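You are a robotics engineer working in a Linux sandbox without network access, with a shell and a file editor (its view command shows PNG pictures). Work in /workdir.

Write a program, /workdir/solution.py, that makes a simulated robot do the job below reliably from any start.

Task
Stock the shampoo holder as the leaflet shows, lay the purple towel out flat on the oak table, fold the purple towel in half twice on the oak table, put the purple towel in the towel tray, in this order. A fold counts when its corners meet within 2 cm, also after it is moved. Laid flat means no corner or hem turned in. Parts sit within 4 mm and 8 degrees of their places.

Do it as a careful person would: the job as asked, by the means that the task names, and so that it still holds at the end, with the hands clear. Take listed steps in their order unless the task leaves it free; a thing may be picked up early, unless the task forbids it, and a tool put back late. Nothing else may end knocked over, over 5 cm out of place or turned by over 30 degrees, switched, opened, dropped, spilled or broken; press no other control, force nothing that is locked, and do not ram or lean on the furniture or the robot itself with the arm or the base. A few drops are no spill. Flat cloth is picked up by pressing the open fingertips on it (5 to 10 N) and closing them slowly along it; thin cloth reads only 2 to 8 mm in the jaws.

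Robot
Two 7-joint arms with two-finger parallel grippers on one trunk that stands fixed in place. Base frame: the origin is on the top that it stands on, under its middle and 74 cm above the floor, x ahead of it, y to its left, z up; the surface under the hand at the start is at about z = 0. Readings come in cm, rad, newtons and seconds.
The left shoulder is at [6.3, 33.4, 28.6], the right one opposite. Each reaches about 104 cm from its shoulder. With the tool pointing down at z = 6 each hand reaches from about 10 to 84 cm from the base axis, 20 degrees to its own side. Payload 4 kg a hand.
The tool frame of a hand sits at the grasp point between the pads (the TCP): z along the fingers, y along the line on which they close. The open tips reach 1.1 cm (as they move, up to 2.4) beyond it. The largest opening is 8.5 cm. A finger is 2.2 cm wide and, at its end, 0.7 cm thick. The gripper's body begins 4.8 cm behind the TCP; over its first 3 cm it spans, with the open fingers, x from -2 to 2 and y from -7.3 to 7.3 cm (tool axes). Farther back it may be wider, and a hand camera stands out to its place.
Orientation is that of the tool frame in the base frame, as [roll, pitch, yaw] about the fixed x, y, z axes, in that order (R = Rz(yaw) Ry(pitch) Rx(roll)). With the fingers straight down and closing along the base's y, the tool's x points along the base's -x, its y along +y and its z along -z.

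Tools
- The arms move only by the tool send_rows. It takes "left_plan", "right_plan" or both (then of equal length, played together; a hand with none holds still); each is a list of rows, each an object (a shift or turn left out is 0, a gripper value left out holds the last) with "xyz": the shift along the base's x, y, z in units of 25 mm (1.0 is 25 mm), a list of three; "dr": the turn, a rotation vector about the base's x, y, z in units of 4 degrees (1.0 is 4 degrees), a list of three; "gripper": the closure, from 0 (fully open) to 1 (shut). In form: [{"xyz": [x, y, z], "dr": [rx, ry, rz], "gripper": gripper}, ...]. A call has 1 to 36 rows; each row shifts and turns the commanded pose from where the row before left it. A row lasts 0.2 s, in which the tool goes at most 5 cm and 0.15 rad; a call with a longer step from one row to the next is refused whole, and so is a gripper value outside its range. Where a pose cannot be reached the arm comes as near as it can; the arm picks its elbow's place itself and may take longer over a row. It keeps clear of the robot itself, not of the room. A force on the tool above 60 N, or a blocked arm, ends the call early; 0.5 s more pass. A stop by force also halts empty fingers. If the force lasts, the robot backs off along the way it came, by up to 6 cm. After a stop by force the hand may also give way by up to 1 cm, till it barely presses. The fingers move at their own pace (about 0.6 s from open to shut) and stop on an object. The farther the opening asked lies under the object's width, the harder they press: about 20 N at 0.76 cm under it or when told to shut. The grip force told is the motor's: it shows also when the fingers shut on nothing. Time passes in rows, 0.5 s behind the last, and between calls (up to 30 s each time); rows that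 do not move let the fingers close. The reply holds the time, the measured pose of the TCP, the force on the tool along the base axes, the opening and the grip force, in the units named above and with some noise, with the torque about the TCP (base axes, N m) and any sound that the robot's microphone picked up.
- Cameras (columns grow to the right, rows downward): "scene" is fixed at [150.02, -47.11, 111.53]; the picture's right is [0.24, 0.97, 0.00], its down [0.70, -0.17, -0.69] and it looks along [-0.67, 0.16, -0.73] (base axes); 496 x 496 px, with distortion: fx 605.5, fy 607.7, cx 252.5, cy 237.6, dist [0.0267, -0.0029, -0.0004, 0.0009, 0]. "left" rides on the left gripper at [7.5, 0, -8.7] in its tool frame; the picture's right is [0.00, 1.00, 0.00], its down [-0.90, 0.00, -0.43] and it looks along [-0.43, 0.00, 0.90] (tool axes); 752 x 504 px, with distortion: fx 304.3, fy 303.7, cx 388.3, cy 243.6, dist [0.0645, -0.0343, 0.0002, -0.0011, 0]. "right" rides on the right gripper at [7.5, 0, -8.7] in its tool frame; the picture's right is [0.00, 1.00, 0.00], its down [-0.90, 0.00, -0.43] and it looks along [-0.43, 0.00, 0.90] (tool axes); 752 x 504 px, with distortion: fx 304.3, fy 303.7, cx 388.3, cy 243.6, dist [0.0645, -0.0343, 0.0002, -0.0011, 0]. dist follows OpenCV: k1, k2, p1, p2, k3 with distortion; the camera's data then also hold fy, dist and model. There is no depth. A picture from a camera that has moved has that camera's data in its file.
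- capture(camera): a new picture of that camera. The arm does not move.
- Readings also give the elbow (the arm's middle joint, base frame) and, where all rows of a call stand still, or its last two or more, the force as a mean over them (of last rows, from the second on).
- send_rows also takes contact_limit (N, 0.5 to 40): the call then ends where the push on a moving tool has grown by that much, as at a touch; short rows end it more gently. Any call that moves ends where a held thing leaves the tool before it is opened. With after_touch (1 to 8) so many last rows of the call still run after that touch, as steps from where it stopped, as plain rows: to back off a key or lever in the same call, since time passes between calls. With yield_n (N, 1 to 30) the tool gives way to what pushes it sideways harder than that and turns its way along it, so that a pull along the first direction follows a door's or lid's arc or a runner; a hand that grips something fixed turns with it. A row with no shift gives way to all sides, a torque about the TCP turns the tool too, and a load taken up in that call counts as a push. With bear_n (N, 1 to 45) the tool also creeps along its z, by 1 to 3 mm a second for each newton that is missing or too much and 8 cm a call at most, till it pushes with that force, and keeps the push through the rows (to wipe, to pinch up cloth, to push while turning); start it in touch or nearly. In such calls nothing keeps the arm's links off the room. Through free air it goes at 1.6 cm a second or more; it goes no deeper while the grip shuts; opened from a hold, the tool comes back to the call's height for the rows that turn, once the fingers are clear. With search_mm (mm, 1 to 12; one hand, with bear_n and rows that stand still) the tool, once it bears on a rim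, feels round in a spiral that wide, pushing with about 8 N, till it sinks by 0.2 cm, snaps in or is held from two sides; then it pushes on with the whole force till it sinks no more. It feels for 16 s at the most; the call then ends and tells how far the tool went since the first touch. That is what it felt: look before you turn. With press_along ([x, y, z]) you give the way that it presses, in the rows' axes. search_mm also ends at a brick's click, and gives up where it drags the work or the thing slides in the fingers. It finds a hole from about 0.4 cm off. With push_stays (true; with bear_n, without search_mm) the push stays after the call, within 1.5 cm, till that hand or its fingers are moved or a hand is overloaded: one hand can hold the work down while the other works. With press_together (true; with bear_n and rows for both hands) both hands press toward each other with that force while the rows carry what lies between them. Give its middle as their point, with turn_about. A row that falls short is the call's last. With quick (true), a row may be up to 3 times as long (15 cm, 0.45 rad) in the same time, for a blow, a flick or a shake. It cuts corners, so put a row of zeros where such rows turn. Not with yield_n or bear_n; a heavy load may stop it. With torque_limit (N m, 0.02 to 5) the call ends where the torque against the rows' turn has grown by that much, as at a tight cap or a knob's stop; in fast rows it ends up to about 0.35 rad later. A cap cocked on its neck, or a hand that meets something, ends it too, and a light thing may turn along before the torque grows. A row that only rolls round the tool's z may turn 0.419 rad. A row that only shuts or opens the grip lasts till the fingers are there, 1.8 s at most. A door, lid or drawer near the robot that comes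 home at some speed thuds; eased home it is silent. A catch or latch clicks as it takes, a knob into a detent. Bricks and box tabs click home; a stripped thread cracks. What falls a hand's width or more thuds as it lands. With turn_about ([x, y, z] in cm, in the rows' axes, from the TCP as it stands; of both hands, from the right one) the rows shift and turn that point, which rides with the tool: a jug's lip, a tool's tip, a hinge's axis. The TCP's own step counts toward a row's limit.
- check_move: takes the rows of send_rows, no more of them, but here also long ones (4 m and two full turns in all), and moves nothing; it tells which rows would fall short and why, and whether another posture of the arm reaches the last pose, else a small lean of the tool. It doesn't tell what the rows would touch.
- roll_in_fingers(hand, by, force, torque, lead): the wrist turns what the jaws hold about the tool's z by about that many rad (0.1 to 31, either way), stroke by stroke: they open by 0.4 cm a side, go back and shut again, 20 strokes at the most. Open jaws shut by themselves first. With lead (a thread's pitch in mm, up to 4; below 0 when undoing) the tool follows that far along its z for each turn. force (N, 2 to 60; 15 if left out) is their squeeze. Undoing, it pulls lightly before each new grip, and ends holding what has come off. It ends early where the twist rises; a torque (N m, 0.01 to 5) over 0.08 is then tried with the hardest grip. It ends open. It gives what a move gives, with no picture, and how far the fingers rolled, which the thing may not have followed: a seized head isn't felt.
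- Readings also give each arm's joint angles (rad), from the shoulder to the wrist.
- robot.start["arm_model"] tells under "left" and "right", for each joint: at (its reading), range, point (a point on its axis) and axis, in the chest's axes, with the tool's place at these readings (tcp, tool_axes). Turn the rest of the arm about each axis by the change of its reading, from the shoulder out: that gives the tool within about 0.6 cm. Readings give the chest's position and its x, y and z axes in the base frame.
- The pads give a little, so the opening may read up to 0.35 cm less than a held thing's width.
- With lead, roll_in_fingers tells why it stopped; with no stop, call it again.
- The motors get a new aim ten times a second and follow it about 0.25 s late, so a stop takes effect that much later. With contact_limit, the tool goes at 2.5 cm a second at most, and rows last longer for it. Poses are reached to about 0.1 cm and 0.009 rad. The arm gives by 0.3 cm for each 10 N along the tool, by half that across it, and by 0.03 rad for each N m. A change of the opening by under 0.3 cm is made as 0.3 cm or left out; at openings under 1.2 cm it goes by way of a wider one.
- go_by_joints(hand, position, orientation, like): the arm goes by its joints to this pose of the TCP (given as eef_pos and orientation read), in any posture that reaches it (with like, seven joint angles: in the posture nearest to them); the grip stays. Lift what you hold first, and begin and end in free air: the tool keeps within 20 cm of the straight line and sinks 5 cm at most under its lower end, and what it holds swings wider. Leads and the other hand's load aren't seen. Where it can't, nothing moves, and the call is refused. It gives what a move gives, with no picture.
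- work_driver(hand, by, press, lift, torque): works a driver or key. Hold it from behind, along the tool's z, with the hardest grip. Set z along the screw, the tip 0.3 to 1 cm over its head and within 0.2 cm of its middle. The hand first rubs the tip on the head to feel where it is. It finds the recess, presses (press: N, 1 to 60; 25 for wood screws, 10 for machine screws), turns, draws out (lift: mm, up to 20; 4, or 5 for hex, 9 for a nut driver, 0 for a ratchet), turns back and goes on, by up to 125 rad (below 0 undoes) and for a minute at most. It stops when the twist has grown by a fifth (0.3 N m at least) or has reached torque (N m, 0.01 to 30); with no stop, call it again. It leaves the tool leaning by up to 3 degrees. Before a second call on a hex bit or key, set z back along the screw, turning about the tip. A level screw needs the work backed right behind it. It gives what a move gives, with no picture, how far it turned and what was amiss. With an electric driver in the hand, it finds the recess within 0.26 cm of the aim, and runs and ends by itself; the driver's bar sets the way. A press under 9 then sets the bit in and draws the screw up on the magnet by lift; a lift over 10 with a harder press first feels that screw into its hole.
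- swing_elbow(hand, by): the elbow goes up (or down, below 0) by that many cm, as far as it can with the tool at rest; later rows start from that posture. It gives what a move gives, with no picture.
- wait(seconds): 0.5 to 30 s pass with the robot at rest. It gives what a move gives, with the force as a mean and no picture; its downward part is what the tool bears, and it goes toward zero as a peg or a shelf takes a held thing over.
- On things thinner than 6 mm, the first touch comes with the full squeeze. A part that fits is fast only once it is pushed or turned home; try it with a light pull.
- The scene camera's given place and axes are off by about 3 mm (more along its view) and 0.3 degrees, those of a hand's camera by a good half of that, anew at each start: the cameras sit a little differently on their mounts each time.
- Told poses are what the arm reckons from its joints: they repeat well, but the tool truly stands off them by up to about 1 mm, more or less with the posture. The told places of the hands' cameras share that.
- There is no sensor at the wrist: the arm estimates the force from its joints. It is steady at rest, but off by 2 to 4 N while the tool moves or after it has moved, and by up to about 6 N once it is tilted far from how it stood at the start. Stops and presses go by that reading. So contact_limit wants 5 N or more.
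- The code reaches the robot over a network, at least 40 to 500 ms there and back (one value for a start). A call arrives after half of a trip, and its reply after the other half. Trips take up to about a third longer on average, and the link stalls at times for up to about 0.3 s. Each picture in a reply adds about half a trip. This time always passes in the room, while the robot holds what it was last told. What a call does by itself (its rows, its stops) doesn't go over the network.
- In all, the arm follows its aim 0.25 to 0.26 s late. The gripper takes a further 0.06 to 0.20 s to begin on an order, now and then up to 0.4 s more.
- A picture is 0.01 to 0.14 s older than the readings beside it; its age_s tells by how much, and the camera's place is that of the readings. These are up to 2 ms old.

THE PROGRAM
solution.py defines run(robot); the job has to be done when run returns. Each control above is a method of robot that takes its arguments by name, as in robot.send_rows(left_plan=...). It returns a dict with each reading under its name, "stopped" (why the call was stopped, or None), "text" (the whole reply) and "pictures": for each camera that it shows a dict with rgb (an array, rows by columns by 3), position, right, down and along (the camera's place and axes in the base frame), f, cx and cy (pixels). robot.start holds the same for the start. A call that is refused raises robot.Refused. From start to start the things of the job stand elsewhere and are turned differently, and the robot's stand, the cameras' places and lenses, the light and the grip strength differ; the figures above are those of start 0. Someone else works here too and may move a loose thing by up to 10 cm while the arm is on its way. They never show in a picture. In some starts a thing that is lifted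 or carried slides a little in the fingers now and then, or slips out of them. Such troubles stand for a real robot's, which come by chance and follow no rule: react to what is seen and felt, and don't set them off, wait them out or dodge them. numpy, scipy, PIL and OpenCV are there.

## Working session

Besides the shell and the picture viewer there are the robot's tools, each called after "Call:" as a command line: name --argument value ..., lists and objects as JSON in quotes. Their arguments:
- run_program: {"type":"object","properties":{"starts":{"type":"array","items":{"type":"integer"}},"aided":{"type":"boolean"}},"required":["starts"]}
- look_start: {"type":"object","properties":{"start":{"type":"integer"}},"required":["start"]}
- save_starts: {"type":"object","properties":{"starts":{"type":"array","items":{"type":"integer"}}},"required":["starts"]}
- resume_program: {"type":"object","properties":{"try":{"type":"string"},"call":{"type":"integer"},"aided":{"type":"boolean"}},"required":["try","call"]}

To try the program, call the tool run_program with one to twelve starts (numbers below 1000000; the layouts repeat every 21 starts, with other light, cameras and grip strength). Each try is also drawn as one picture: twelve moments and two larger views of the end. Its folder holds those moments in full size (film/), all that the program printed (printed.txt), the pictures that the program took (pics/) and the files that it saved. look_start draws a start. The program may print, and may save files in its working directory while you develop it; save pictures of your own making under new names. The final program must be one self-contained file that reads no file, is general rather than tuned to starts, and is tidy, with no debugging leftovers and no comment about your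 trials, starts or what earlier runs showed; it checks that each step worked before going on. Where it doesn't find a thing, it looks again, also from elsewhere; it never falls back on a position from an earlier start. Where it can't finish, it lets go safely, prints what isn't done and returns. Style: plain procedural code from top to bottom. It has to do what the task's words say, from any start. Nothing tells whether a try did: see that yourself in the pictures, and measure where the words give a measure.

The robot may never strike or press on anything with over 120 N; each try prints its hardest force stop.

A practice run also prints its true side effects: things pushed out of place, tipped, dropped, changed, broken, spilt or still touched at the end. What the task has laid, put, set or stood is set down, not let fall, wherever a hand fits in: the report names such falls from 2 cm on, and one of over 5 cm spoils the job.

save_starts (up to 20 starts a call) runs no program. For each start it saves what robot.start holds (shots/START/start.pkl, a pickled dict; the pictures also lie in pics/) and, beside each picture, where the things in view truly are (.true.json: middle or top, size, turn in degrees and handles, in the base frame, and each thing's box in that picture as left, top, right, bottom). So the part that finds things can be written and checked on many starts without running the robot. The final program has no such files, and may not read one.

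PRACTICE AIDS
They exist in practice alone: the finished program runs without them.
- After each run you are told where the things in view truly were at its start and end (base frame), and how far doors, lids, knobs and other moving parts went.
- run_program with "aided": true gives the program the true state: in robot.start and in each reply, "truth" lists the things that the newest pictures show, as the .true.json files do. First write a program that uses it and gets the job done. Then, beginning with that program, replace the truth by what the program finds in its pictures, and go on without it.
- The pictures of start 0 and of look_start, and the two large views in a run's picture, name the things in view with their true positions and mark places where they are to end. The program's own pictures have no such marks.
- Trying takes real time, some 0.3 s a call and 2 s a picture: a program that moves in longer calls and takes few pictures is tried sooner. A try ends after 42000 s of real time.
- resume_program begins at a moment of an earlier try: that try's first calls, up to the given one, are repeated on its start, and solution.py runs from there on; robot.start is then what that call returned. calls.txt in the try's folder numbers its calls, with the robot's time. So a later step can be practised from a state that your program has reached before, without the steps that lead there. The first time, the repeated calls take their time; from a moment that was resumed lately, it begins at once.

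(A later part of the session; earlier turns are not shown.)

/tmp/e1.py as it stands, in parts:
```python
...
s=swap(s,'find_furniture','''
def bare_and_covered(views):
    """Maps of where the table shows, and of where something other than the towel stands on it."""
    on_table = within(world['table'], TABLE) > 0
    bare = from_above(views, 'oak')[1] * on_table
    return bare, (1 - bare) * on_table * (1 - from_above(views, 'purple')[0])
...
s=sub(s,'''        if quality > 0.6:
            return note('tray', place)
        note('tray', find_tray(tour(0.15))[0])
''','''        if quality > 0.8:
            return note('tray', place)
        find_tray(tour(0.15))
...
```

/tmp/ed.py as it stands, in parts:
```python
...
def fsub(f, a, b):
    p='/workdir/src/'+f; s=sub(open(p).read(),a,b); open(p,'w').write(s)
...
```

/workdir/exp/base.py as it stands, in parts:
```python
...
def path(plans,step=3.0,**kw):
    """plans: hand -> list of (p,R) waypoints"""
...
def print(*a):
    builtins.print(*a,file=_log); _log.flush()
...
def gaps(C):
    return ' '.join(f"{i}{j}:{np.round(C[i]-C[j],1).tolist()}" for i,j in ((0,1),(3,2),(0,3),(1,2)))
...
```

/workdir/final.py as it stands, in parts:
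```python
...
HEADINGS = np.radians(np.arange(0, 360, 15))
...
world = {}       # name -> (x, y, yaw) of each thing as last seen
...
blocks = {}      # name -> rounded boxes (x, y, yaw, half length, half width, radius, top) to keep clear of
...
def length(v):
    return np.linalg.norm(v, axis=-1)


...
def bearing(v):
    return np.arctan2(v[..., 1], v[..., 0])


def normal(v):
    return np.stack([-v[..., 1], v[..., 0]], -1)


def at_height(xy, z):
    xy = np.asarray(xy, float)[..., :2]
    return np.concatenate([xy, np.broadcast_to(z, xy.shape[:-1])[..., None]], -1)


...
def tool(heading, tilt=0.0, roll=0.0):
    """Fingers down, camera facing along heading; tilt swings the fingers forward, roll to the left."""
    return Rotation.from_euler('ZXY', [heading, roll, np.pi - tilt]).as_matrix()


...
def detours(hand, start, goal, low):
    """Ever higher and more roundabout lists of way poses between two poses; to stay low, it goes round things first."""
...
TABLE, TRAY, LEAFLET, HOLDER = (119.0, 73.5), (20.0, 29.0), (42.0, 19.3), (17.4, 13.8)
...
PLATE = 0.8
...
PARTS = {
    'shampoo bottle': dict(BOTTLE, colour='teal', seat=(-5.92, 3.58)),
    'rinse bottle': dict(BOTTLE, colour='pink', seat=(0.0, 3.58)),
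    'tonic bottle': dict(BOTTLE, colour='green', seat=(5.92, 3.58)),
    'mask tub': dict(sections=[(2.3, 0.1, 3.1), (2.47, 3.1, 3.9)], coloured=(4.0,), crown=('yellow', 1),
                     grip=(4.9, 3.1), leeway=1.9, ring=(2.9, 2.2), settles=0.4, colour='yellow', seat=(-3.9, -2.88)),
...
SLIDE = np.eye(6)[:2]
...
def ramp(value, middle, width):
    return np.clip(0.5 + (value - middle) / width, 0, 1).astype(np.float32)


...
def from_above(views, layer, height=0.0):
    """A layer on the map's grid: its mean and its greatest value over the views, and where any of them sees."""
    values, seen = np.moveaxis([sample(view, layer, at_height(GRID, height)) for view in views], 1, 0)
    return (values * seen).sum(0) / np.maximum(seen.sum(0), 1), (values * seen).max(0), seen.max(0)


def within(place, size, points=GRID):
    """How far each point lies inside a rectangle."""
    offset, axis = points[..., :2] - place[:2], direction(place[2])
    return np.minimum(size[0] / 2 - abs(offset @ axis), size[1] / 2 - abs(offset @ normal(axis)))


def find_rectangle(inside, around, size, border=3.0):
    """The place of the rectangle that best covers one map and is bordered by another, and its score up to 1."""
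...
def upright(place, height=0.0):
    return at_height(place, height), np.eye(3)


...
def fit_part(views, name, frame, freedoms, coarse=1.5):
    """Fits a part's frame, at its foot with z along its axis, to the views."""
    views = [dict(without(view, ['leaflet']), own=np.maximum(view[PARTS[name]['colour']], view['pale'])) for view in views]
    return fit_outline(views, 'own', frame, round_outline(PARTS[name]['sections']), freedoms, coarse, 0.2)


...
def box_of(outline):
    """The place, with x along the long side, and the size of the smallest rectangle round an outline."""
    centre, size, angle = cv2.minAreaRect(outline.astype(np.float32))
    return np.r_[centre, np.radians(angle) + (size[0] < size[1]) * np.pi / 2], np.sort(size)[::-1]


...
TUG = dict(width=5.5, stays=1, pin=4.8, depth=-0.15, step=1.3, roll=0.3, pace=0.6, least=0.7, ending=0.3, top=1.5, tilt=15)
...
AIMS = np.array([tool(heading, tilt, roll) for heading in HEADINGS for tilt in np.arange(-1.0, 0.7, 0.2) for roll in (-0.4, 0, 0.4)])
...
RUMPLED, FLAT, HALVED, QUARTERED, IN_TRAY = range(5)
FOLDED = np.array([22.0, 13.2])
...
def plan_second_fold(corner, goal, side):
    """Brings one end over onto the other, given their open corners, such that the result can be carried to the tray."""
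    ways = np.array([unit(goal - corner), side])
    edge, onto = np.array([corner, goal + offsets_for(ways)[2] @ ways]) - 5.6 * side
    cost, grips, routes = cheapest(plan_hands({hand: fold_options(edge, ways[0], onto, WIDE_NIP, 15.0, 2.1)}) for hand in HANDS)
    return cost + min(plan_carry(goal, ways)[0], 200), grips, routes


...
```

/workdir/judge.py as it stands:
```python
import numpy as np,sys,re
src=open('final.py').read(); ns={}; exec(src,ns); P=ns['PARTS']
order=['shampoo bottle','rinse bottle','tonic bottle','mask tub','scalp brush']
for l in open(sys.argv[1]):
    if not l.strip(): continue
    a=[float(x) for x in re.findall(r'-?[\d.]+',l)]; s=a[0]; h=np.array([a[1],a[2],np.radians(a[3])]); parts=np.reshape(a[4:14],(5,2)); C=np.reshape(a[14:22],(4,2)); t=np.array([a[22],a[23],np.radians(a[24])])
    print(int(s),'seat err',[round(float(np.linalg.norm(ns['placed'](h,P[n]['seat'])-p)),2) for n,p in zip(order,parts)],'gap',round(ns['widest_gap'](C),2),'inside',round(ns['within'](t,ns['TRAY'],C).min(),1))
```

```bash
cd /workdir && ls -d */ | head -30; d=$(ls -d runs/068* 2>/dev/null || find . -maxdepth 2 -name '068*'); echo $d; for x in $d; do ls -la --time-style=full-iso $x | head -20; done | head -80; nproc
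```

```text
__pycache__/
exp/
pics/
runs/
shots/
src/
start0/
v/
runs/068_start252 runs/068_start253 runs/068_start254 runs/068_start255 runs/068_start256 runs/068_start257 runs/068_start258 runs/068_start259 runs/068_start260 runs/068_start261 runs/068_start262 runs/068_start263
total 47948
drwxr-xr-x   4 agent agent    4096 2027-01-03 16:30:51.994288988 +0000 .
drwxr-xr-x 258 agent agent   12288 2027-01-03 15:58:41.634207569 +0000 ..
-rw-r--r--   1 agent agent    6959 1970-01-01 00:00:00.000000000 +0000 calls.txt
-rw-r--r--   1 agent agent     496 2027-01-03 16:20:53.334651102 +0000 corners072.pkl
-rw-r--r--   1 agent agent     496 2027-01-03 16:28:25.517705099 +0000 corners083.pkl
-rw-r--r--   1 agent agent     496 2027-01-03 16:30:01.346286852 +0000 corners089.pkl
drwxr-xr-x   2 agent agent    4096 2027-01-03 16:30:51.962288987 +0000 film
-rw-r--r--   1 agent agent 1352462 1970-01-01 00:00:00.000000000 +0000 film.png
-rw-r--r--   1 agent agent   13330 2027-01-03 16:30:29.248048247 +0000 log.txt
drwxr-xr-x   2 agent agent   12288 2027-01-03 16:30:25.409775122 +0000 pics
-rw-r--r--   1 agent agent       0 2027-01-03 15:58:40.923743088 +0000 printed.txt
-rw-r--r--   1 agent agent  544238 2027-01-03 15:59:05.843369282 +0000 shot001.pkl
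-rw-r--r--   1 agent agent  575391 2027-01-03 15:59:10.611783943 +0000 shot002.pkl
-rw-r--r--   1 agent agent  579733 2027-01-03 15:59:15.788447326 +0000 shot003.pkl
-rw-r--r--   1 agent agent  531364 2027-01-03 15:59:20.216087832 +0000 shot004.pkl
-rw-r--r--   1 agent agent  587760 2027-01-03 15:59:25.256974958 +0000 shot005.pkl
-rw-r--r--   1 agent agent  631745 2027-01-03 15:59:30.315104426 +0000 shot006.pkl
-rw-r--r--   1 agent agent  622053 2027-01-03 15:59:35.917329543 +0000 shot007.pkl
-rw-r--r--   1 agent agent  621033 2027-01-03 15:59:40.747084257 +0000 shot008.pkl
total 85536
drwxr-xr-x   4 agent agent    4096 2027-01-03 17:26:32.322429877 +0000 .
drwxr-xr-x 258 agent agent   12288 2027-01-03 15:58:41.634207569 +0000 ..
-rw-r--r--   1 agent agent   14685 1970-01-01 00:00:00.000000000 +0000 calls.txt
-rw-r--r--   1 agent agent     496 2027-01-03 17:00:44.316392864 +0000 corners106.pkl
-rw-r--r--   1 agent agent     496 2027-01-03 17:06:10.469631677 +0000 corners117.pkl
-rw-r--r--   1 agent agent     496 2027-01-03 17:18:21.778829270 +0000 corners138.pkl
-rw-r--r--   1 agent agent     496 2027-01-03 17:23:46.313581455 +0000 corners149.pkl
-rw-r--r--   1 agent agent     496 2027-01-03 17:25:10.626622351 +0000 corners155.pkl
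drwxr-xr-x   2 agent agent    4096 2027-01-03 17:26:32.274429875 +0000 film
-rw-r--r--   1 agent agent 1365163 1970-01-01 00:00:00.000000000 +0000 film.png
-rw-r--r--   1 agent agent   30006 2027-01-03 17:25:36.857160822 +0000 log.txt
drwxr-xr-x   2 agent agent   12288 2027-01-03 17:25:32.893491787 +0000 pics
-rw-r--r--   1 agent agent       0 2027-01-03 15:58:04.042205983 +0000 printed.txt
-rw-r--r--   1 agent agent  511812 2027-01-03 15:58:35.313428606 +0000 shot001.pkl
-rw-r--r--   1 agent agent  517854 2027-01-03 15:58:41.193302601 +0000 shot002.pkl
-rw-r--r--   1 agent agent  514951 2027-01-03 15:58:46.022181735 +0000 shot003.pkl
-rw-r--r--   1 agent agent  492488 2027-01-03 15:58:51.415200502 +0000 shot004.pkl
-rw-r--r--   1 agent agent  523678 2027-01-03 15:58:57.042657768 +0000 shot005.pkl
-rw-r--r--   1 agent agent  649291 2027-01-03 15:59:01.789581593 +0000 shot006.pkl
total 96432
drwxr-xr-x   4 agent agent    4096 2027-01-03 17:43:09.530471938 +0000 .
drwxr-xr-x 258 agent agent   12288 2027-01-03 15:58:41.634207569 +0000 ..
-rw-r--r--   1 agent agent   17497 1970-01-01 00:00:00.000000000 +0000 calls.txt
-rw-r--r--   1 agent agent     496 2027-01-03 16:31:21.171466496 +0000 corners081.pkl
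-rw-r--r--   1 agent agent     496 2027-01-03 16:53:06.043301532 +0000 corners109.pkl
-rw-r--r--   1 agent agent     496 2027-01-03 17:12:43.652466103 +0000 corners136.pkl
-rw-r--r--   1 agent agent     496 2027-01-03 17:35:16.141377748 +0000 corners167.pkl
-rw-r--r--   1 agent agent     496 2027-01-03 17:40:23.580834746 +0000 corners178.pkl
-rw-r--r--   1 agent agent     496 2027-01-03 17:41:45.730599704 +0000 corners184.pkl
drwxr-xr-x   2 agent agent    4096 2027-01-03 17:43:09.406471933 +0000 film
-rw-r--r--   1 agent agent 1381560 1970-01-01 00:00:00.000000000 +0000 film.png
-rw-r--r--   1 agent agent   33540 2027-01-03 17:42:19.747475575 +0000 log.txt
drwxr-xr-x   2 agent agent   20480 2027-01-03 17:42:07.879516056 +0000 pics
-rw-r--r--   1 agent agent       0 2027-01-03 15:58:41.946193700 +0000 printed.txt
-rw-r--r--   1 agent agent  622808 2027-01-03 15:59:09.437377513 +0000 shot001.pkl
-rw-r--r--   1 agent agent  626980 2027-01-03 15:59:15.246208986 +0000 shot002.pkl
-rw-r--r--   1 agent agent  645416 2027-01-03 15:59:21.134778510 +0000 shot003.pkl
-rw-r--r--   1 agent agent  638895 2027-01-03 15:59:26.514995158 +0000 shot004.pkl
-rw-r--r--   1 agent agent  639991 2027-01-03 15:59:32.504654002 +0000 shot005.pkl
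total 56344
drwxr-xr-x   4 agent agent    4096 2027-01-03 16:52:27.506343630 +0000 .
drwxr-xr-x 258 agent agent   12288 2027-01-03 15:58:41.634207569 +0000 ..
-rw-r--r--   1 agent agent   10224 1970-01-01 00:00:00.000000000 +0000 calls.txt
-rw-r--r--   1 agent agent     496 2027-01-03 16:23:32.690861733 +0000 corners069.pkl
-rw-r--r--   1 agent agent     496 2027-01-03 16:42:46.236767782 +0000 corners095.pkl
-rw-r--r--   1 agent agent     496 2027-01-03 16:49:48.299866025 +0000 corners106.pkl
-rw-r--r--   1 agent agent     496 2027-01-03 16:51:20.594889450 +0000 corners112.pkl
drwxr-xr-x   2 agent agent    4096 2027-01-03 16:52:27.470343629 +0000 film
-rw-r--r--   1 agent agent 1367220 1970-01-01 00:00:00.000000000 +0000 film.png
-rw-r--r--   1 agent agent   18683 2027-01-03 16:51:44.594959616 +0000 log.txt
drwxr-xr-x   2 agent agent   12288 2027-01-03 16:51:41.403739123 +0000 pics
-rw-r--r--   1 agent agent       0 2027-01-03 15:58:04.209335688 +0000 printed.txt
-rw-r--r--   1 agent agent  516078 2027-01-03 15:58:31.833290136 +0000 shot001.pkl
-rw-r--r--   1 agent agent  540746 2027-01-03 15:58:37.356284907 +0000 shot002.pkl
-rw-r--r--   1 agent agent  552281 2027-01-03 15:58:42.903184144 +0000 shot003.pkl
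-rw-r--r--   1 agent agent  520063 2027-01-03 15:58:46.233693746 +0000 shot004.pkl
-rw-r--r--   1 agent agent  572695 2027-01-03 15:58:51.792644172 +0000 shot005.pkl
-rw-r--r--   1 agent agent  650004 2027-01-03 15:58:57.136380715 +0000 shot006.pkl
-rw-r--r--   1 agent agent  607248 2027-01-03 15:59:01.427022873 +0000 shot007.pkl
2
```

```bash
cd /workdir && for r in 067 068; do for x in runs/${r}_*; do echo $x $(stat -c %y $x/shot001.pkl | cut -c12-19) $(stat -c %y $x/log.txt | cut -c12-19) $(tail -1 $x/calls.txt | cut -c1-60); done; done; cat strip.py; cat build.sh; cat /tmp/ed.py; df -h /workdir | tail -1
```

```text
runs/067_start231 12:04:18 12:52:34 627 1251.4 s check_move
runs/067_start232 12:04:39 13:35:08 1163 2433.9 s send_rows
runs/067_start234 12:04:18 13:25:59 1203 2518.4 s send_rows
runs/067_start236 12:04:17 13:05:33 828 1567.6 s check_move
runs/067_start237 12:04:46 13:24:57 965 2106.8 s check_move
runs/067_start240 12:04:15 13:25:16 1065 2245.9 s send_rows
runs/067_start241 12:04:16 13:27:28 1225 2332.6 s send_rows
runs/067_start245 12:04:14 13:34:15 1122 2345.9 s send_rows
runs/067_start246 12:04:43 13:05:17 789 1666.8 s check_move
runs/067_start249 12:04:40 13:37:25 1160 2345.7 s send_rows
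runs/067_start250 12:04:42 12:49:21 704 1310.2 s check_move
runs/067_start251 12:04:38 13:06:38 835 1627.3 s check_move
runs/068_start252 15:59:05 16:30:29 330 761.6 s send_rows
runs/068_start253 15:58:35 17:25:36 674 1764.4 s send_rows
runs/068_start254 15:59:09 17:42:19 797 2132.8 s go_by_joints
runs/068_start255 15:58:31 16:51:44 477 1148.5 s send_rows
runs/068_start256 15:59:04 17:12:04 577 1496.9 s send_rows
runs/068_start257 15:58:30 16:39:36 366 812.5 s send_rows
runs/068_start258 15:58:31 17:22:46 666 1605.7 s send_rows
runs/068_start259 15:59:04 17:40:16 820 2251.8 s send_rows
runs/068_start260 15:58:32 16:45:14 413 989.2 s send_rows
runs/068_start261 15:58:34 17:55:41 917 2513.0 s send_rows
runs/068_start262 15:59:06 16:54:25 432 1062.7 s send_rows
runs/068_start263 15:59:07 17:37:15 839 2238.4 s send_rows
import ast,os,re
src=''.join(open('src/'+f).read() for f in sorted(os.listdir('src')) if f[0] in 'abcde' and f.endswith('.py'))
L=src.split('\n'); drop=set()
for n in ast.walk(ast.parse(src)):
    if isinstance(n,ast.Expr) and isinstance(n.value,ast.Call) and getattr(n.value.func,'id','') in ('log','log_corners'):
        drop|=set(range(n.lineno-1,n.end_lineno))
out='\n'.join(l for i,l in enumerate(L) if i not in drop and not l.endswith('# dev'))
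out=re.sub(r'\n+(# -{20})',r'\n\n\n\1',out).rstrip()+'\n'
open('final.py','w').write(out)
tree=ast.parse(out)
# unused names
import builtins
top={}
for n in tree.body:
    if isinstance(n,(ast.FunctionDef,ast.ClassDef)): top[n.name]=n
    elif isinstance(n,ast.Assign):
        for t in ast.walk(n.targets[0]):
            if isinstance(t,ast.Name): top[t.id]=n
    elif isinstance(n,(ast.Import,ast.ImportFrom)):
        for a in n.names: top[a.asname or a.name]=n
loads={n.id for n in ast.walk(tree) if isinstance(n,ast.Name) and isinstance(n.ctx,ast.Load)}
print('unused top',[k for k in top if k not in loads])
for f in tree.body:
    if isinstance(f,ast.FunctionDef):
        st={n.id for n in ast.walk(f) if isinstance(n,ast.Name) and isinstance(n.ctx,ast.Store)}|{a.arg for a in ast.walk(f) if isinstance(a,ast.arg)}|{n.name for n in ast.walk(f) if isinstance(n,(ast.FunctionDef,ast.ExceptHandler)) and n is not f and n.name}
        ld={n.id for n in ast.walk(f) if isinstance(n,ast.Name) and isinstance(n.ctx,ast.Load)}
        if st-ld-{'_'}: print(f.name,'unused',st-ld-{'_'})
        if ld-st-set(top)-set(dir(builtins)): print(f.name,'UNDEFINED',ld-st-set(top)-set(dir(builtins)))
        if st&set(top): print(f.name,'shadows',st&set(top))
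print(len(out.split('\n')),'lines; longest',max(map(len,out.split('\n'))), sum(len(l)>130 for l in out.split('\n')))
#!/bin/bash
cd /workdir; cat src/[a-e]_*.py src/z_dev.py "$@" > solution.py; python3 -m py_compile solution.py && wc -l solution.py
import re
def sub(s, a, b):
    assert s.count(a) == 1, (s.count(a), a)
    return s.replace(a, b)
def swap(s, name, new):
    i = s.index('def %s(' % name); j = re.compile(r'\n\n\n(?=\S)|\Z').search(s, i).start()
    return s[:i] + new.strip('\n') + s[j:]
def cut(s, name):
    i = s.index('def %s(' % name); m = re.compile(r'\n\n\n(?=\S)|\Z').search(s, i)
    return s[:i] + s[m.end():], s[i:m.start()]
def fsub(f, a, b):
    p='/workdir/src/'+f; s=sub(open(p).read(),a,b); open(p,'w').write(s)
def fswap(f, name, new):
    p='/workdir/src/'+f; s=swap(open(p).read(),name,new); open(p,'w').write(s if s.endswith('\n') else s+'\n')
/dev/vda        252G   19G   63G  23% /
```

```bash
cd /workdir && cat cs3.py; ls /tmp/*.py /tmp/*.pkl 2>/dev/null | tail -20; ls -t *.py | head; cat src/z_dev.py | head -60; cat exp/r8.py
```

```text
import re,sys,glob,pickle,numpy as np
END={252:.78,253:.86,254:1.17,255:1.21,256:.85,257:1.7,258:1.08,259:1.17,260:.95,261:1.57,262:1.56,263:1.86}
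R=[]
for d in sorted(sum((glob.glob(f'runs/{a}_*') for a in ('058','059','065','067','068')),[])):
    L=open(d+'/log.txt').read().split('\n'); k=0; n=sum('CORNERS' in l for l in L)
    for i,l in enumerate(L):
        if 'CORNERS' not in l: continue
        k+=1
        if 'half' in l or ' all ' not in L[i+1]: continue
        if 'TRU' in L[i+2]: t=float(L[i+2].split()[1])
        elif k==n: t=END[int(d[-3:])]
        else: continue
        a=L[i+1].split(); e=float(a[1]); s=np.array(eval(L[i+1].split(' all ')[1])); sh=eval(re.search(r'shots (\[.*?\])',L[i+1])[1])
        c=pickle.load(open(f'{d}/corners{sh[-1]:03d}.pkl','rb'))
        sz=eval(re.search(r'sizes (\[\[.*?\]\])',[x for x in L[:i] if 'sizes' in x][-1])[1]); yaw=eval(re.search(r'towel (\[.*?\])',[x for x in L[:i] if '] towel [' in x][-1])[1])[2]
        W=sz[1][int(np.cos(yaw)*c['axes'][0,0]+np.sin(yaw)*c['axes'][0,1]>0)]
        E=c['est']; T=c['true']; cr=lambda C:min(C[:2,1].mean(),C[2:,1].mean())
        R.append(dict(id=d[5:8]+d[-4:]+':'+str(k-1),w=l.split()[2],e=e,t=t,s=s,E=E,T=T,W=W,r=cr(E)-.6+W,r2=cr(E)-E[:,1].max()+W,rt=np.nan if T is None else cr(T)-T[:,1].max()+W))
pickle.dump(R,open('/tmp/R.pkl','wb'))
for w in ('table','tray'):
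    X=[r for r in R if r['w']==w]; g=[r for r in X if abs(r['t']-r['e'])<.3]
    for key in ('r','r2','rt'): x=np.array([r[key] for r in g]); print(w,key,len(x),np.nanmean(x).round(2),np.nanstd(x).round(2),np.sort(x[np.isfinite(x)])[-8:].round(2))
    for r in sorted(X,key=lambda r:r['e']-r['t'])[:13]: print('  ',r['id'],r['e'],r['t'],r['s'],'W',r['W'],'r %.2f %.2f %.2f'%(r['r'],r['r2'],r['rt']),np.linalg.norm(np.diff(r['E'],axis=0),axis=1).round(1))
    for dd,ss in ((.5,26),(.5,35),(.4,30)):
        f=np.array([((np.linalg.norm(np.diff(r['E'],axis=0),axis=1)<dd)&(np.minimum(r['s'][1:],r['s'][:-1])<ss)).any() for r in X]); e=np.array([r['t']-r['e'] for r in X]); ok=np.array([r['s'].min()>=14 for r in X])
        print('   flag',dd,ss,(f&ok).sum(),np.sort(e[f&ok])[-6:].round(2),'not',(~f&ok).sum(),np.sort(e[~f&ok])[-6:].round(2))
/tmp/cf_start153_64.pkl
/tmp/cf_start155_97.pkl
/tmp/cf_start156_122.pkl
/tmp/cf_start156_66.pkl
/tmp/cf_start163_103.pkl
/tmp/cf_start163_62.pkl
/tmp/cf_start163_76.pkl
/tmp/e1.py
/tmp/e2.py
/tmp/e3.py
/tmp/e59.py
/tmp/ed.py
/tmp/f1.pkl
/tmp/p1.py
/tmp/pa.py
/tmp/res_head.py
/tmp/t.py
/tmp/t1.py
/tmp/tr.py
/tmp/w.py
final.py
cs3.py
judge.py
solution.py
mc.py
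st2.py
cs2.py
f1c.py
t_off.py
t_leaf2.py


# ---- development hooks
import builtins, sys, pickle, time, traceback
_log = open('log.txt', 'a')
import collections
TRUTH = collections.defaultdict(lambda: collections.defaultdict(lambda: None))
def log(*a):
    builtins.print(f"[{state.get('reading', {}).get('clock', 0):.0f}]", *a, file=_log); _log.flush()
def r1(v, n=1): return np.round(np.array(v, float), n).tolist()
def force(hand):
    return np.array(state['reading'][hand + '_force'], float)
_call = call
def call(control, **arguments):
    r = _call(control, **arguments)
    state['calls'] = state.get('calls', 0) + 1
    for t in r.get('truth') or []: TRUTH[t['name']] = t
    if control != 'check_move':
        for l in r['text'].split('\n'):
            k = l.split(':')[0]
            if not (k in ('clock', 'chest position', 'chest axes', 'taken', 'stops so far', 'hardest press of base, trunk or arm so far') or k.split('_', 1)[-1] in ('eef_pos', 'orientation', 'force', 'torque', 'width', 'finger_force', 'joint angles', 'elbow', 'mean force') or 'joints allow' in k or control == 'capture'):
                log('   >', state['calls'], l[:200])
    return r
TN = {'shampoo bottle': 'small shampoo bottle', 'rinse bottle': 'small rinse bottle', 'tonic bottle': 'scalp tonic bottle', 'mask tub': 'small mask tub', 'scalp brush': 'scalp brush'}
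def tr(name):
    t = TRUTH.get(TN.get(name, name), {})
    return [t.get('centre')] + [(k, v) for k, v in t.items() if k not in ('name', 'centre', 'box', 'size', 'yaw')]
def true_seat(name):
    t = TRUTH.get('shampoo holder')
    return state.get('aided') and r1(placed(np.array([*t['centre'][:2], np.radians(t['yaw'])]), PARTS[name]['seat']), 2)
_digest = digest
def digest(camera, picture):
    v = _digest(camera, picture)
    state['shots'] = n = state.get('shots', 0) + 1
    keep = {k: picture[k] for k in picture if k != 'rgb'}
    pickle.dump(dict(keep, name=camera, png=cv2.imencode('.png', np.asarray(picture['rgb']))[1], truth={k: dict(v) for k, v in TRUTH.items()}, world=dict(world), blocks=dict(blocks), frames=dict(frames), stocked=set(stocked),
                     state={k: x for k, x in state.items() if k not in ('robot', 'reading')},
                     reading={k: x for k, x in state['reading'].items() if k not in ('pictures', 'truth')}), open(f'shot{n:03d}.pkl', 'wb'))
    log('   shot', n, camera, 'call', state.get('calls'))
    return v
def rel(hand, name):
    if not state.get('aided'): return None
    call('check_move', left_plan=[{}])
    P, R = pose(hand)
    return r1((np.array(TRUTH[TN[name]]['centre']) - P) @ R, 2), tr(name)
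import collections
def tt():
    if not state.get('aided'): return None
    call('check_move', left_plan=[{}])
    t = TRUTH['purple towel']; C = np.array(t['own_corners'])
    s = f"T {t['own_corners']} open {t['lies_open']} top {t['top_z']}"
    if t['lies_open'] < 0.56: s += ' gaps ' + ' '.join(f"{i}{j}:{length((C[i] - C[j])[:2]):.1f}" for i, j in ((0, 1), (3, 2), (0, 3), (1, 2), (0, 2), (1, 3)))
    return s
def log_corners(origin, axes, shots, corners, support):
    f = lambda x: ' '.join(f'{a:5.1f}' for a in x)
    s = f'EST {widest_gap(corners):.2f} u {f(corners[:, 0])} v {f(corners[:, 1])} support {support.min():.0f} shots {shots} all {r1(support, 0)}'
    C = None
    if state.get('aided'):
        tt(); C = (np.array(TRUTH['purple towel']['own_corners']) - origin) @ axes.T
        C = C[np.argsort(length(C[:, :2]))[:len(corners)]]; C = C[np.argsort(C[:, 2])]

class Timeout(BaseException): pass
_obs = observe_towel
def observe_towel(*a):
    if state['reading']['clock'] > 3300 and (not a or a[0] < 0.5): raise Timeout()
    return _obs(*a)
_run1 = run
def run(robot):
    try: _run1(robot)
    except Timeout: log('TIMEOUT'); draw_back()
```

```bash
cd /workdir && for s in 257 263; do echo == $s; grep -aE "corners|stroke|sizes|stage" runs/068_start$s/log.txt | tail -14 | cut -c1-260; done; cat /tmp/e068.txt | grep -E "^(257|263)"; python3 judge.py /tmp/e068.txt
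```

```text
== 257
[228] sizes [[25.53, 21.94], [6.12, 10.95]] 0.713 tray -37.8
[257] sizes [[44.42, 30.94], [6.32, 8.45]] 0.692 tray -50.48
[309] sizes [[22.55, 46.79], [8.05, 8.6]] 0.613 tray -51.26
[353] sizes [[6.24, 5.19], [22.65, 6.7]] 0.521 tray -50.4
[400] sizes [[24.57, 41.09], [5.43, 9.14]] 0.552 tray -50.96
[432] sizes [[40.36, 30.38], [1.31, 3.31]] 0.658 tray -51.61
[484] sizes [[27.81, 19.42], [13.17, 10.41]] 0.608 tray -52.52
[540] sizes [[43.34, 42.94], [23.83, 18.59]] 0.891 tray -50.38
[596] sizes [[43.42, 43.49], [26.54, 26.57]] 0.966 tray -50.85
[637] sizes [[43.88, 44.15], [13.09, 13.01]] 0.948 tray -50.37
[662] sizes [[21.44, 22.27], [13.39, 13.41]] 0.953 tray -28.98
[742] sizes [[19.65, 18.76], [13.67, 10.61]] 0.876 tray -7.97
[771] sizes [[21.26, 21.59], [13.27, 13.84]] 0.953 tray 1.42
[772] sizes [[21.26, 21.59], [13.27, 13.84]] 0.953 tray 1.44
== 263
[1785] sizes [[42.93, 41.81], [10.21, 21.32]] 0.897 tray -50.86
[1833] sizes [[43.41, 43.47], [24.86, 23.69]] 0.932 tray -52.93
[1881] sizes [[43.5, 43.64], [26.38, 26.64]] 0.96 tray -51.9
[1927] sizes [[43.92, 43.79], [12.77, 13.12]] 0.965 tray -52.53
[1969] sizes [[22.24, 21.82], [13.35, 13.53]] 0.96 tray -52.39
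[2056] sizes [[19.72, 19.05], [13.89, 10.63]] 0.892 tray -7.61
[2084] sizes [[22.03, 21.45], [13.8, 13.21]] 0.943 tray 2.43
[2086] sizes [[22.03, 21.45], [13.8, 13.21]] 0.943 tray 2.3
[2130]    stroked None
[2137]    stroked None
[2140] sizes [[22.3, 22.35], [13.63, 13.44]] 0.949 tray 1.84
[2184]    stroked None
[2192]    stroked None
[2195] sizes [[22.15, 21.91], [13.71, 13.49]] 0.955 tray 1.92
257 52.4 -45.7 -53 51.9 -38.8 55.3 -43.6 59.0 -48.3 47.8 -44.3 52.5 -50.6 26.7 20.9 26.2 19.9 26.7 21.1 26.3 21.6 15.9 16.6 135
263 59.5 -30.2 -149 66.5 -30.2 61.4 -33.4 56.3 -36.5 61.4 -25.8 54.7 -29.8 77.8 39.5 78.4 39.6 78.9 41.0 78.3 39.5 68 45.5 90
252 seat err [0.1, 0.1, 0.08, 0.1, 0.07] gap 0.78 inside 3.4
253 seat err [0.06, 0.07, 0.18, 0.09, 0.15] gap 0.86 inside 3.7
254 seat err [0.07, 0.05, 0.05, 0.18, 0.18] gap 1.17 inside 1.2
255 seat err [0.02, 0.05, 0.08, 0.04, 0.18] gap 1.21 inside 2.6
256 seat err [0.17, 0.09, 0.15, 0.08, 0.23] gap 0.85 inside 3.8
257 seat err [0.2, 0.07, 0.18, 0.05, 0.07] gap 1.7 inside 3.6
258 seat err [0.05, 0.05, 0.16, 0.12, 0.02] gap 1.08 inside 3.5
259 seat err [0.04, 0.11, 0.06, 0.15, 0.1] gap 1.17 inside 2.2
260 seat err [0.08, 0.12, 0.08, 0.15, 0.03] gap 0.95 inside 3.7
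261 seat err [0.16, 0.08, 0.08, 0.25, 0.25] gap 1.57 inside 3.7
262 seat err [0.16, 0.08, 0.07, 0.11, 0.15] gap 1.56 inside 3.3
263 seat err [0.08, 0.14, 0.18, 0.09, 0.07] gap 1.86 inside 3.6
```

```bash
cd /workdir && for x in runs/068_*; do echo $x $(grep -ac "\] towel \[" $x/log.txt); done
python3 - <<'E'
import sys; sys.path.insert(0,'/tmp')
from ed import *
import os
def anywhere(a,b):
    fs=[f for f in sorted(os.listdir('/workdir/src')) if f.endswith('.py') and a in open('/workdir/src/'+f).read()]
    assert len(fs)==1,(fs,a)
    fsub(fs[0],a,b)
anywhere("""    for ways in detours(hand, start, goal, load is not None):
""","""    from_edge = min(10, within(world['table'], TABLE, ends[0]).min() - 2) if load is not None else None
    for ways in detours(hand, start, goal, load is not None):
""")
anywhere("""positions).min() < min(10, within(world['table'], TABLE, ends[0]).min() - 2):""","""positions).min() < from_edge:""")
anywhere("""    view['dark'] = ramp(-light, -0.55 * oak_light, 0.3 * oak_light) * ramp(-saturation, -0.4, 0.15) * ramp(blue, 0.5 * oak_blue, 0.15)
""","""    view['dark'] = (ramp(-light, -0.55 * oak_light, 0.3 * oak_light) * ramp(-saturation, -0.4, 0.15)
                    * ramp(blue, 0.5 * oak_blue, 0.15))
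""")
anywhere("""        return (np.prod(large) * cv2.blur(image, large) - np.prod(small) * cv2.blur(image, small)) / (np.prod(large) - np.prod(small))
""","""        total = np.prod(large) * cv2.blur(image, large) - np.prod(small) * cv2.blur(image, small)
        return total / (np.prod(large) - np.prod(small))
""")
anywhere("""            place = find_rectangle(from_above(views, 'dark', PLATE)[1] * nearby, from_above(views, 'oak')[1] * nearby, HOLDER, 2.0)[0]
""","""            dark, bare = from_above(views, 'dark', PLATE)[1], from_above(views, 'oak')[1]
            place = find_rectangle(dark * nearby, bare * nearby, HOLDER, 2.0)[0]
""")
anywhere("""        lowest = min(origin[2] + end * rotation[2, 2] - radius * length(rotation[:2, 2]) for radius, *ends in part['sections'] for end in ends)
""","""        lowest = min(origin[2] + end * rotation[2, 2] - radius * length(rotation[:2, 2])
                     for radius, *ends in part['sections'] for end in ends)
""")
anywhere("""    return fit_part(views, name, upright(origin, min(levels, key=lambda level: abs(level - origin[2]))), SLIDE, 0.6)[0], score
""","""    height = min(levels, key=lambda level: abs(level - origin[2]))
    return fit_part(views, name, upright(origin, height), SLIDE, 0.6)[0], score
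""")
anywhere("""            tips += [at_height(end + shift * across, z) for shift, z in ((-15.5, 29), (-12.3, 22.3), (-2.3, 12.6), (7.2, 3.6), (10.4, 0.9))]
""","""            tips += [at_height(end + shift * across, z)
                     for shift, z in ((-15.5, 29), (-12.3, 22.3), (-2.3, 12.6), (7.2, 3.6), (10.4, 0.9))]
""")
anywhere("""FIRMNESS = [(1, 1, 5, 10, 10, 0.3, 0.3, 10, 10)] + [(1.5, 1.5, 1, 1, 1, 0.3, 0.3, 1, 1)] * 2 + [(0.7, 0.7, 1, 1, 1, 0.3, 0.3, 1, 1)]
""","""FIRMNESS = [(1.0, 1.0, 5, 10, 10, 0.3, 0.3, 10, 10), (1.5, 1.5, 1, 1, 1, 0.3, 0.3, 1, 1),
            (1.5, 1.5, 1, 1, 1, 0.3, 0.3, 1, 1), (0.7, 0.7, 1, 1, 1, 0.3, 0.3, 1, 1)]
""")
anywhere("""AIMS = np.array([tool(heading, tilt, roll) for heading in HEADINGS for tilt in np.arange(-1.0, 0.7, 0.2) for roll in (-0.4, 0, 0.4)])
""","""AIMS = np.array([tool(*angles) for angles in itertools.product(HEADINGS, np.arange(-1.0, 0.7, 0.2), (-0.4, 0, 0.4))])
""")
anywhere("""    view = dict(view, usable=view['usable'].copy())
    for x, y, yaw, half_x, half_y, _, top in blocks['tray']:
        if length(view['position'][:2] - (x, y)) < length(view['position'][:2] - origin[:2]) + 12 and length(origin[:2] - (x, y)) < 16:
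""","""    view, eye = dict(view, usable=view['usable'].copy()), view['position'][:2]
    for x, y, yaw, half_x, half_y, _, top in blocks['tray']:
        if length(eye - (x, y)) < length(eye - origin[:2]) + 12 and length(origin[:2] - (x, y)) < 16:
""")
anywhere("""        after, way = min((min(plan_second_fold(*pair, normal(onto))[0], 100), way) for pair, way in (((fourth, third), 1), ((third, fourth), -1)))
""","""        after, way = min((min(plan_second_fold(*pair, normal(onto))[0], 100), way)
                         for pair, way in (((fourth, third), 1), ((third, fourth), -1)))
""")
anywhere("""    options = [((edge, inward, heading, TUG), tips, [heading] * 2, 0.0) for heading in bearing(inward) + np.array([1, -1]) * np.pi / 2]
""","""    options = [((edge, inward, heading, TUG), tips, [heading] * 2, 0.0)
               for heading in bearing(inward) + np.array([1, -1]) * np.pi / 2]
""")
anywhere("""    if before >= QUARTERED and within(world['tray'], TRAY, world['towel']) > 0 and (abs(box_of(outline)[1] - FOLDED) < (6.0, 4.0)).all():
""","""    over_tray = within(world['tray'], TRAY, world['towel']) > 0
    if before >= QUARTERED and over_tray and (abs(box_of(outline)[1] - FOLDED) < (6.0, 4.0)).all():
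""")
anywhere("(1.1, -2.75), (1.1, -3.6)","(1.1, -2.75), (1.1, -3.9)")
E
python3 strip.py; awk 'length>130 {print FNR": "length}' final.py
```

```text
runs/068_start252 9
runs/068_start253 30
runs/068_start254 35
runs/068_start255 16
runs/068_start256 23
runs/068_start257 13
runs/068_start258 28
runs/068_start259 36
runs/068_start260 15
runs/068_start261 39
runs/068_start262 16
runs/068_start263 37
unused top ['run']
polygon_outline unused {'eye'}
2133 lines; longest 135 4
886: 135
999: 131
1570: 132
2021: 132
```

```bash
cd /workdir && python3 - <<'E'
import sys,os; sys.path.insert(0,'/tmp')
from ed import *
def anywhere(a,b):
    fs=[f for f in sorted(os.listdir('/workdir/src')) if f.endswith('.py') and a in open('/workdir/src/'+f).read()]
    assert len(fs)==1,(fs,a)
    fsub(fs[0],a,b)
anywhere("for _ in range(160):","for _ in range(100):")
anywhere("""    levels = [0.0] if within(world['holder'], HOLDER, origin) < -1 else [PARTS[thing]['ring'][1] for thing in PARTS if gaps[thing] < 6]
""","""    rings = [PARTS[thing]['ring'][1] for thing in PARTS if gaps[thing] < 6]
    levels = [0.0] if within(world['holder'], HOLDER, origin) < -1 else rings
""")
E
python3 strip.py; head -12 mock.py; ./build.sh && timeout 300 python3 mock.py 19 14 2>&1 | tail -8
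cp final.py solution.py; python3 -c "
import solution as s, numpy as np
print(s.AIMS.shape, np.array(s.FIRMNESS).shape)"; grep -nE "log\(|print|open\(|truth|pickle" solution.py
```

```text
unused top ['run']
polygon_outline unused {'eye'}
2134 lines; longest 132 3
# offline smoke test of the towel pipeline with a kinematic mock robot
import sys,glob,pickle,os,time,traceback
os.makedirs('/tmp/mock',exist_ok=True)
src=''.join(open('/workdir/src/'+f).read() for f in sorted(os.listdir('/workdir/src')) if f.endswith('.py'))
W=pickle.load(open('/workdir/worlds.pkl','rb'))
S=pickle.load(open(sorted(glob.glob('/workdir/runs/054_start13/shot*.pkl'))[0],'rb'))
os.chdir('/tmp/mock'); os.system('rm -f *'); exec(src.replace('range(160)','range(18)'))
def log(*a): builtins.print(f"[{R.r['clock']:.0f}]",*a)
class Mock:
    class Refused(Exception): pass
    def __init__(s,reading): s.r={k:v for k,v in reading.items() if k not in('pictures','truth')}; s.r['stopped']=None; s.r['text']=''; s.towel=None; s.thick=0.5
    def reply(s):
2251 solution.py
[1278]    > 220 
[1278]    view None
[1279]    shot 54 right call 221
[1279] CORNERS tray 
      EST 1.20 u   0.0   0.0   0.0  -1.2 v   0.0   0.0   0.0   0.0 support 50 shots [50, 51, 52, 53, 54] all [50.0, 50.0, 50.0, 50.0]
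[1282]    > 222 
[1284]    > 223 
[1284] OK 14 30.048136472702026
(648, 3, 3) (4, 9)
404:# Range of hue in degrees and least saturation, in the plane of log(red / green) and log(blue / green).
453:    red, blue = np.log(rgb[..., 0] / rgb[..., 1]), np.log(rgb[..., 2] / rgb[..., 1])
486:    """The view with the leaflet's print, the holder's rings or some parts left out."""
1236:def footprint(views, around, height):
1286:        outline, hidden = footprint(views, world['towel'], height)
1722:        step = length(np.diff(np.log(rgb + 6), axis=axis, append=0))
2132:        print(f'Stopped, since {trouble}. Not done: ' + '; '.join(words for _, words in steps))
```

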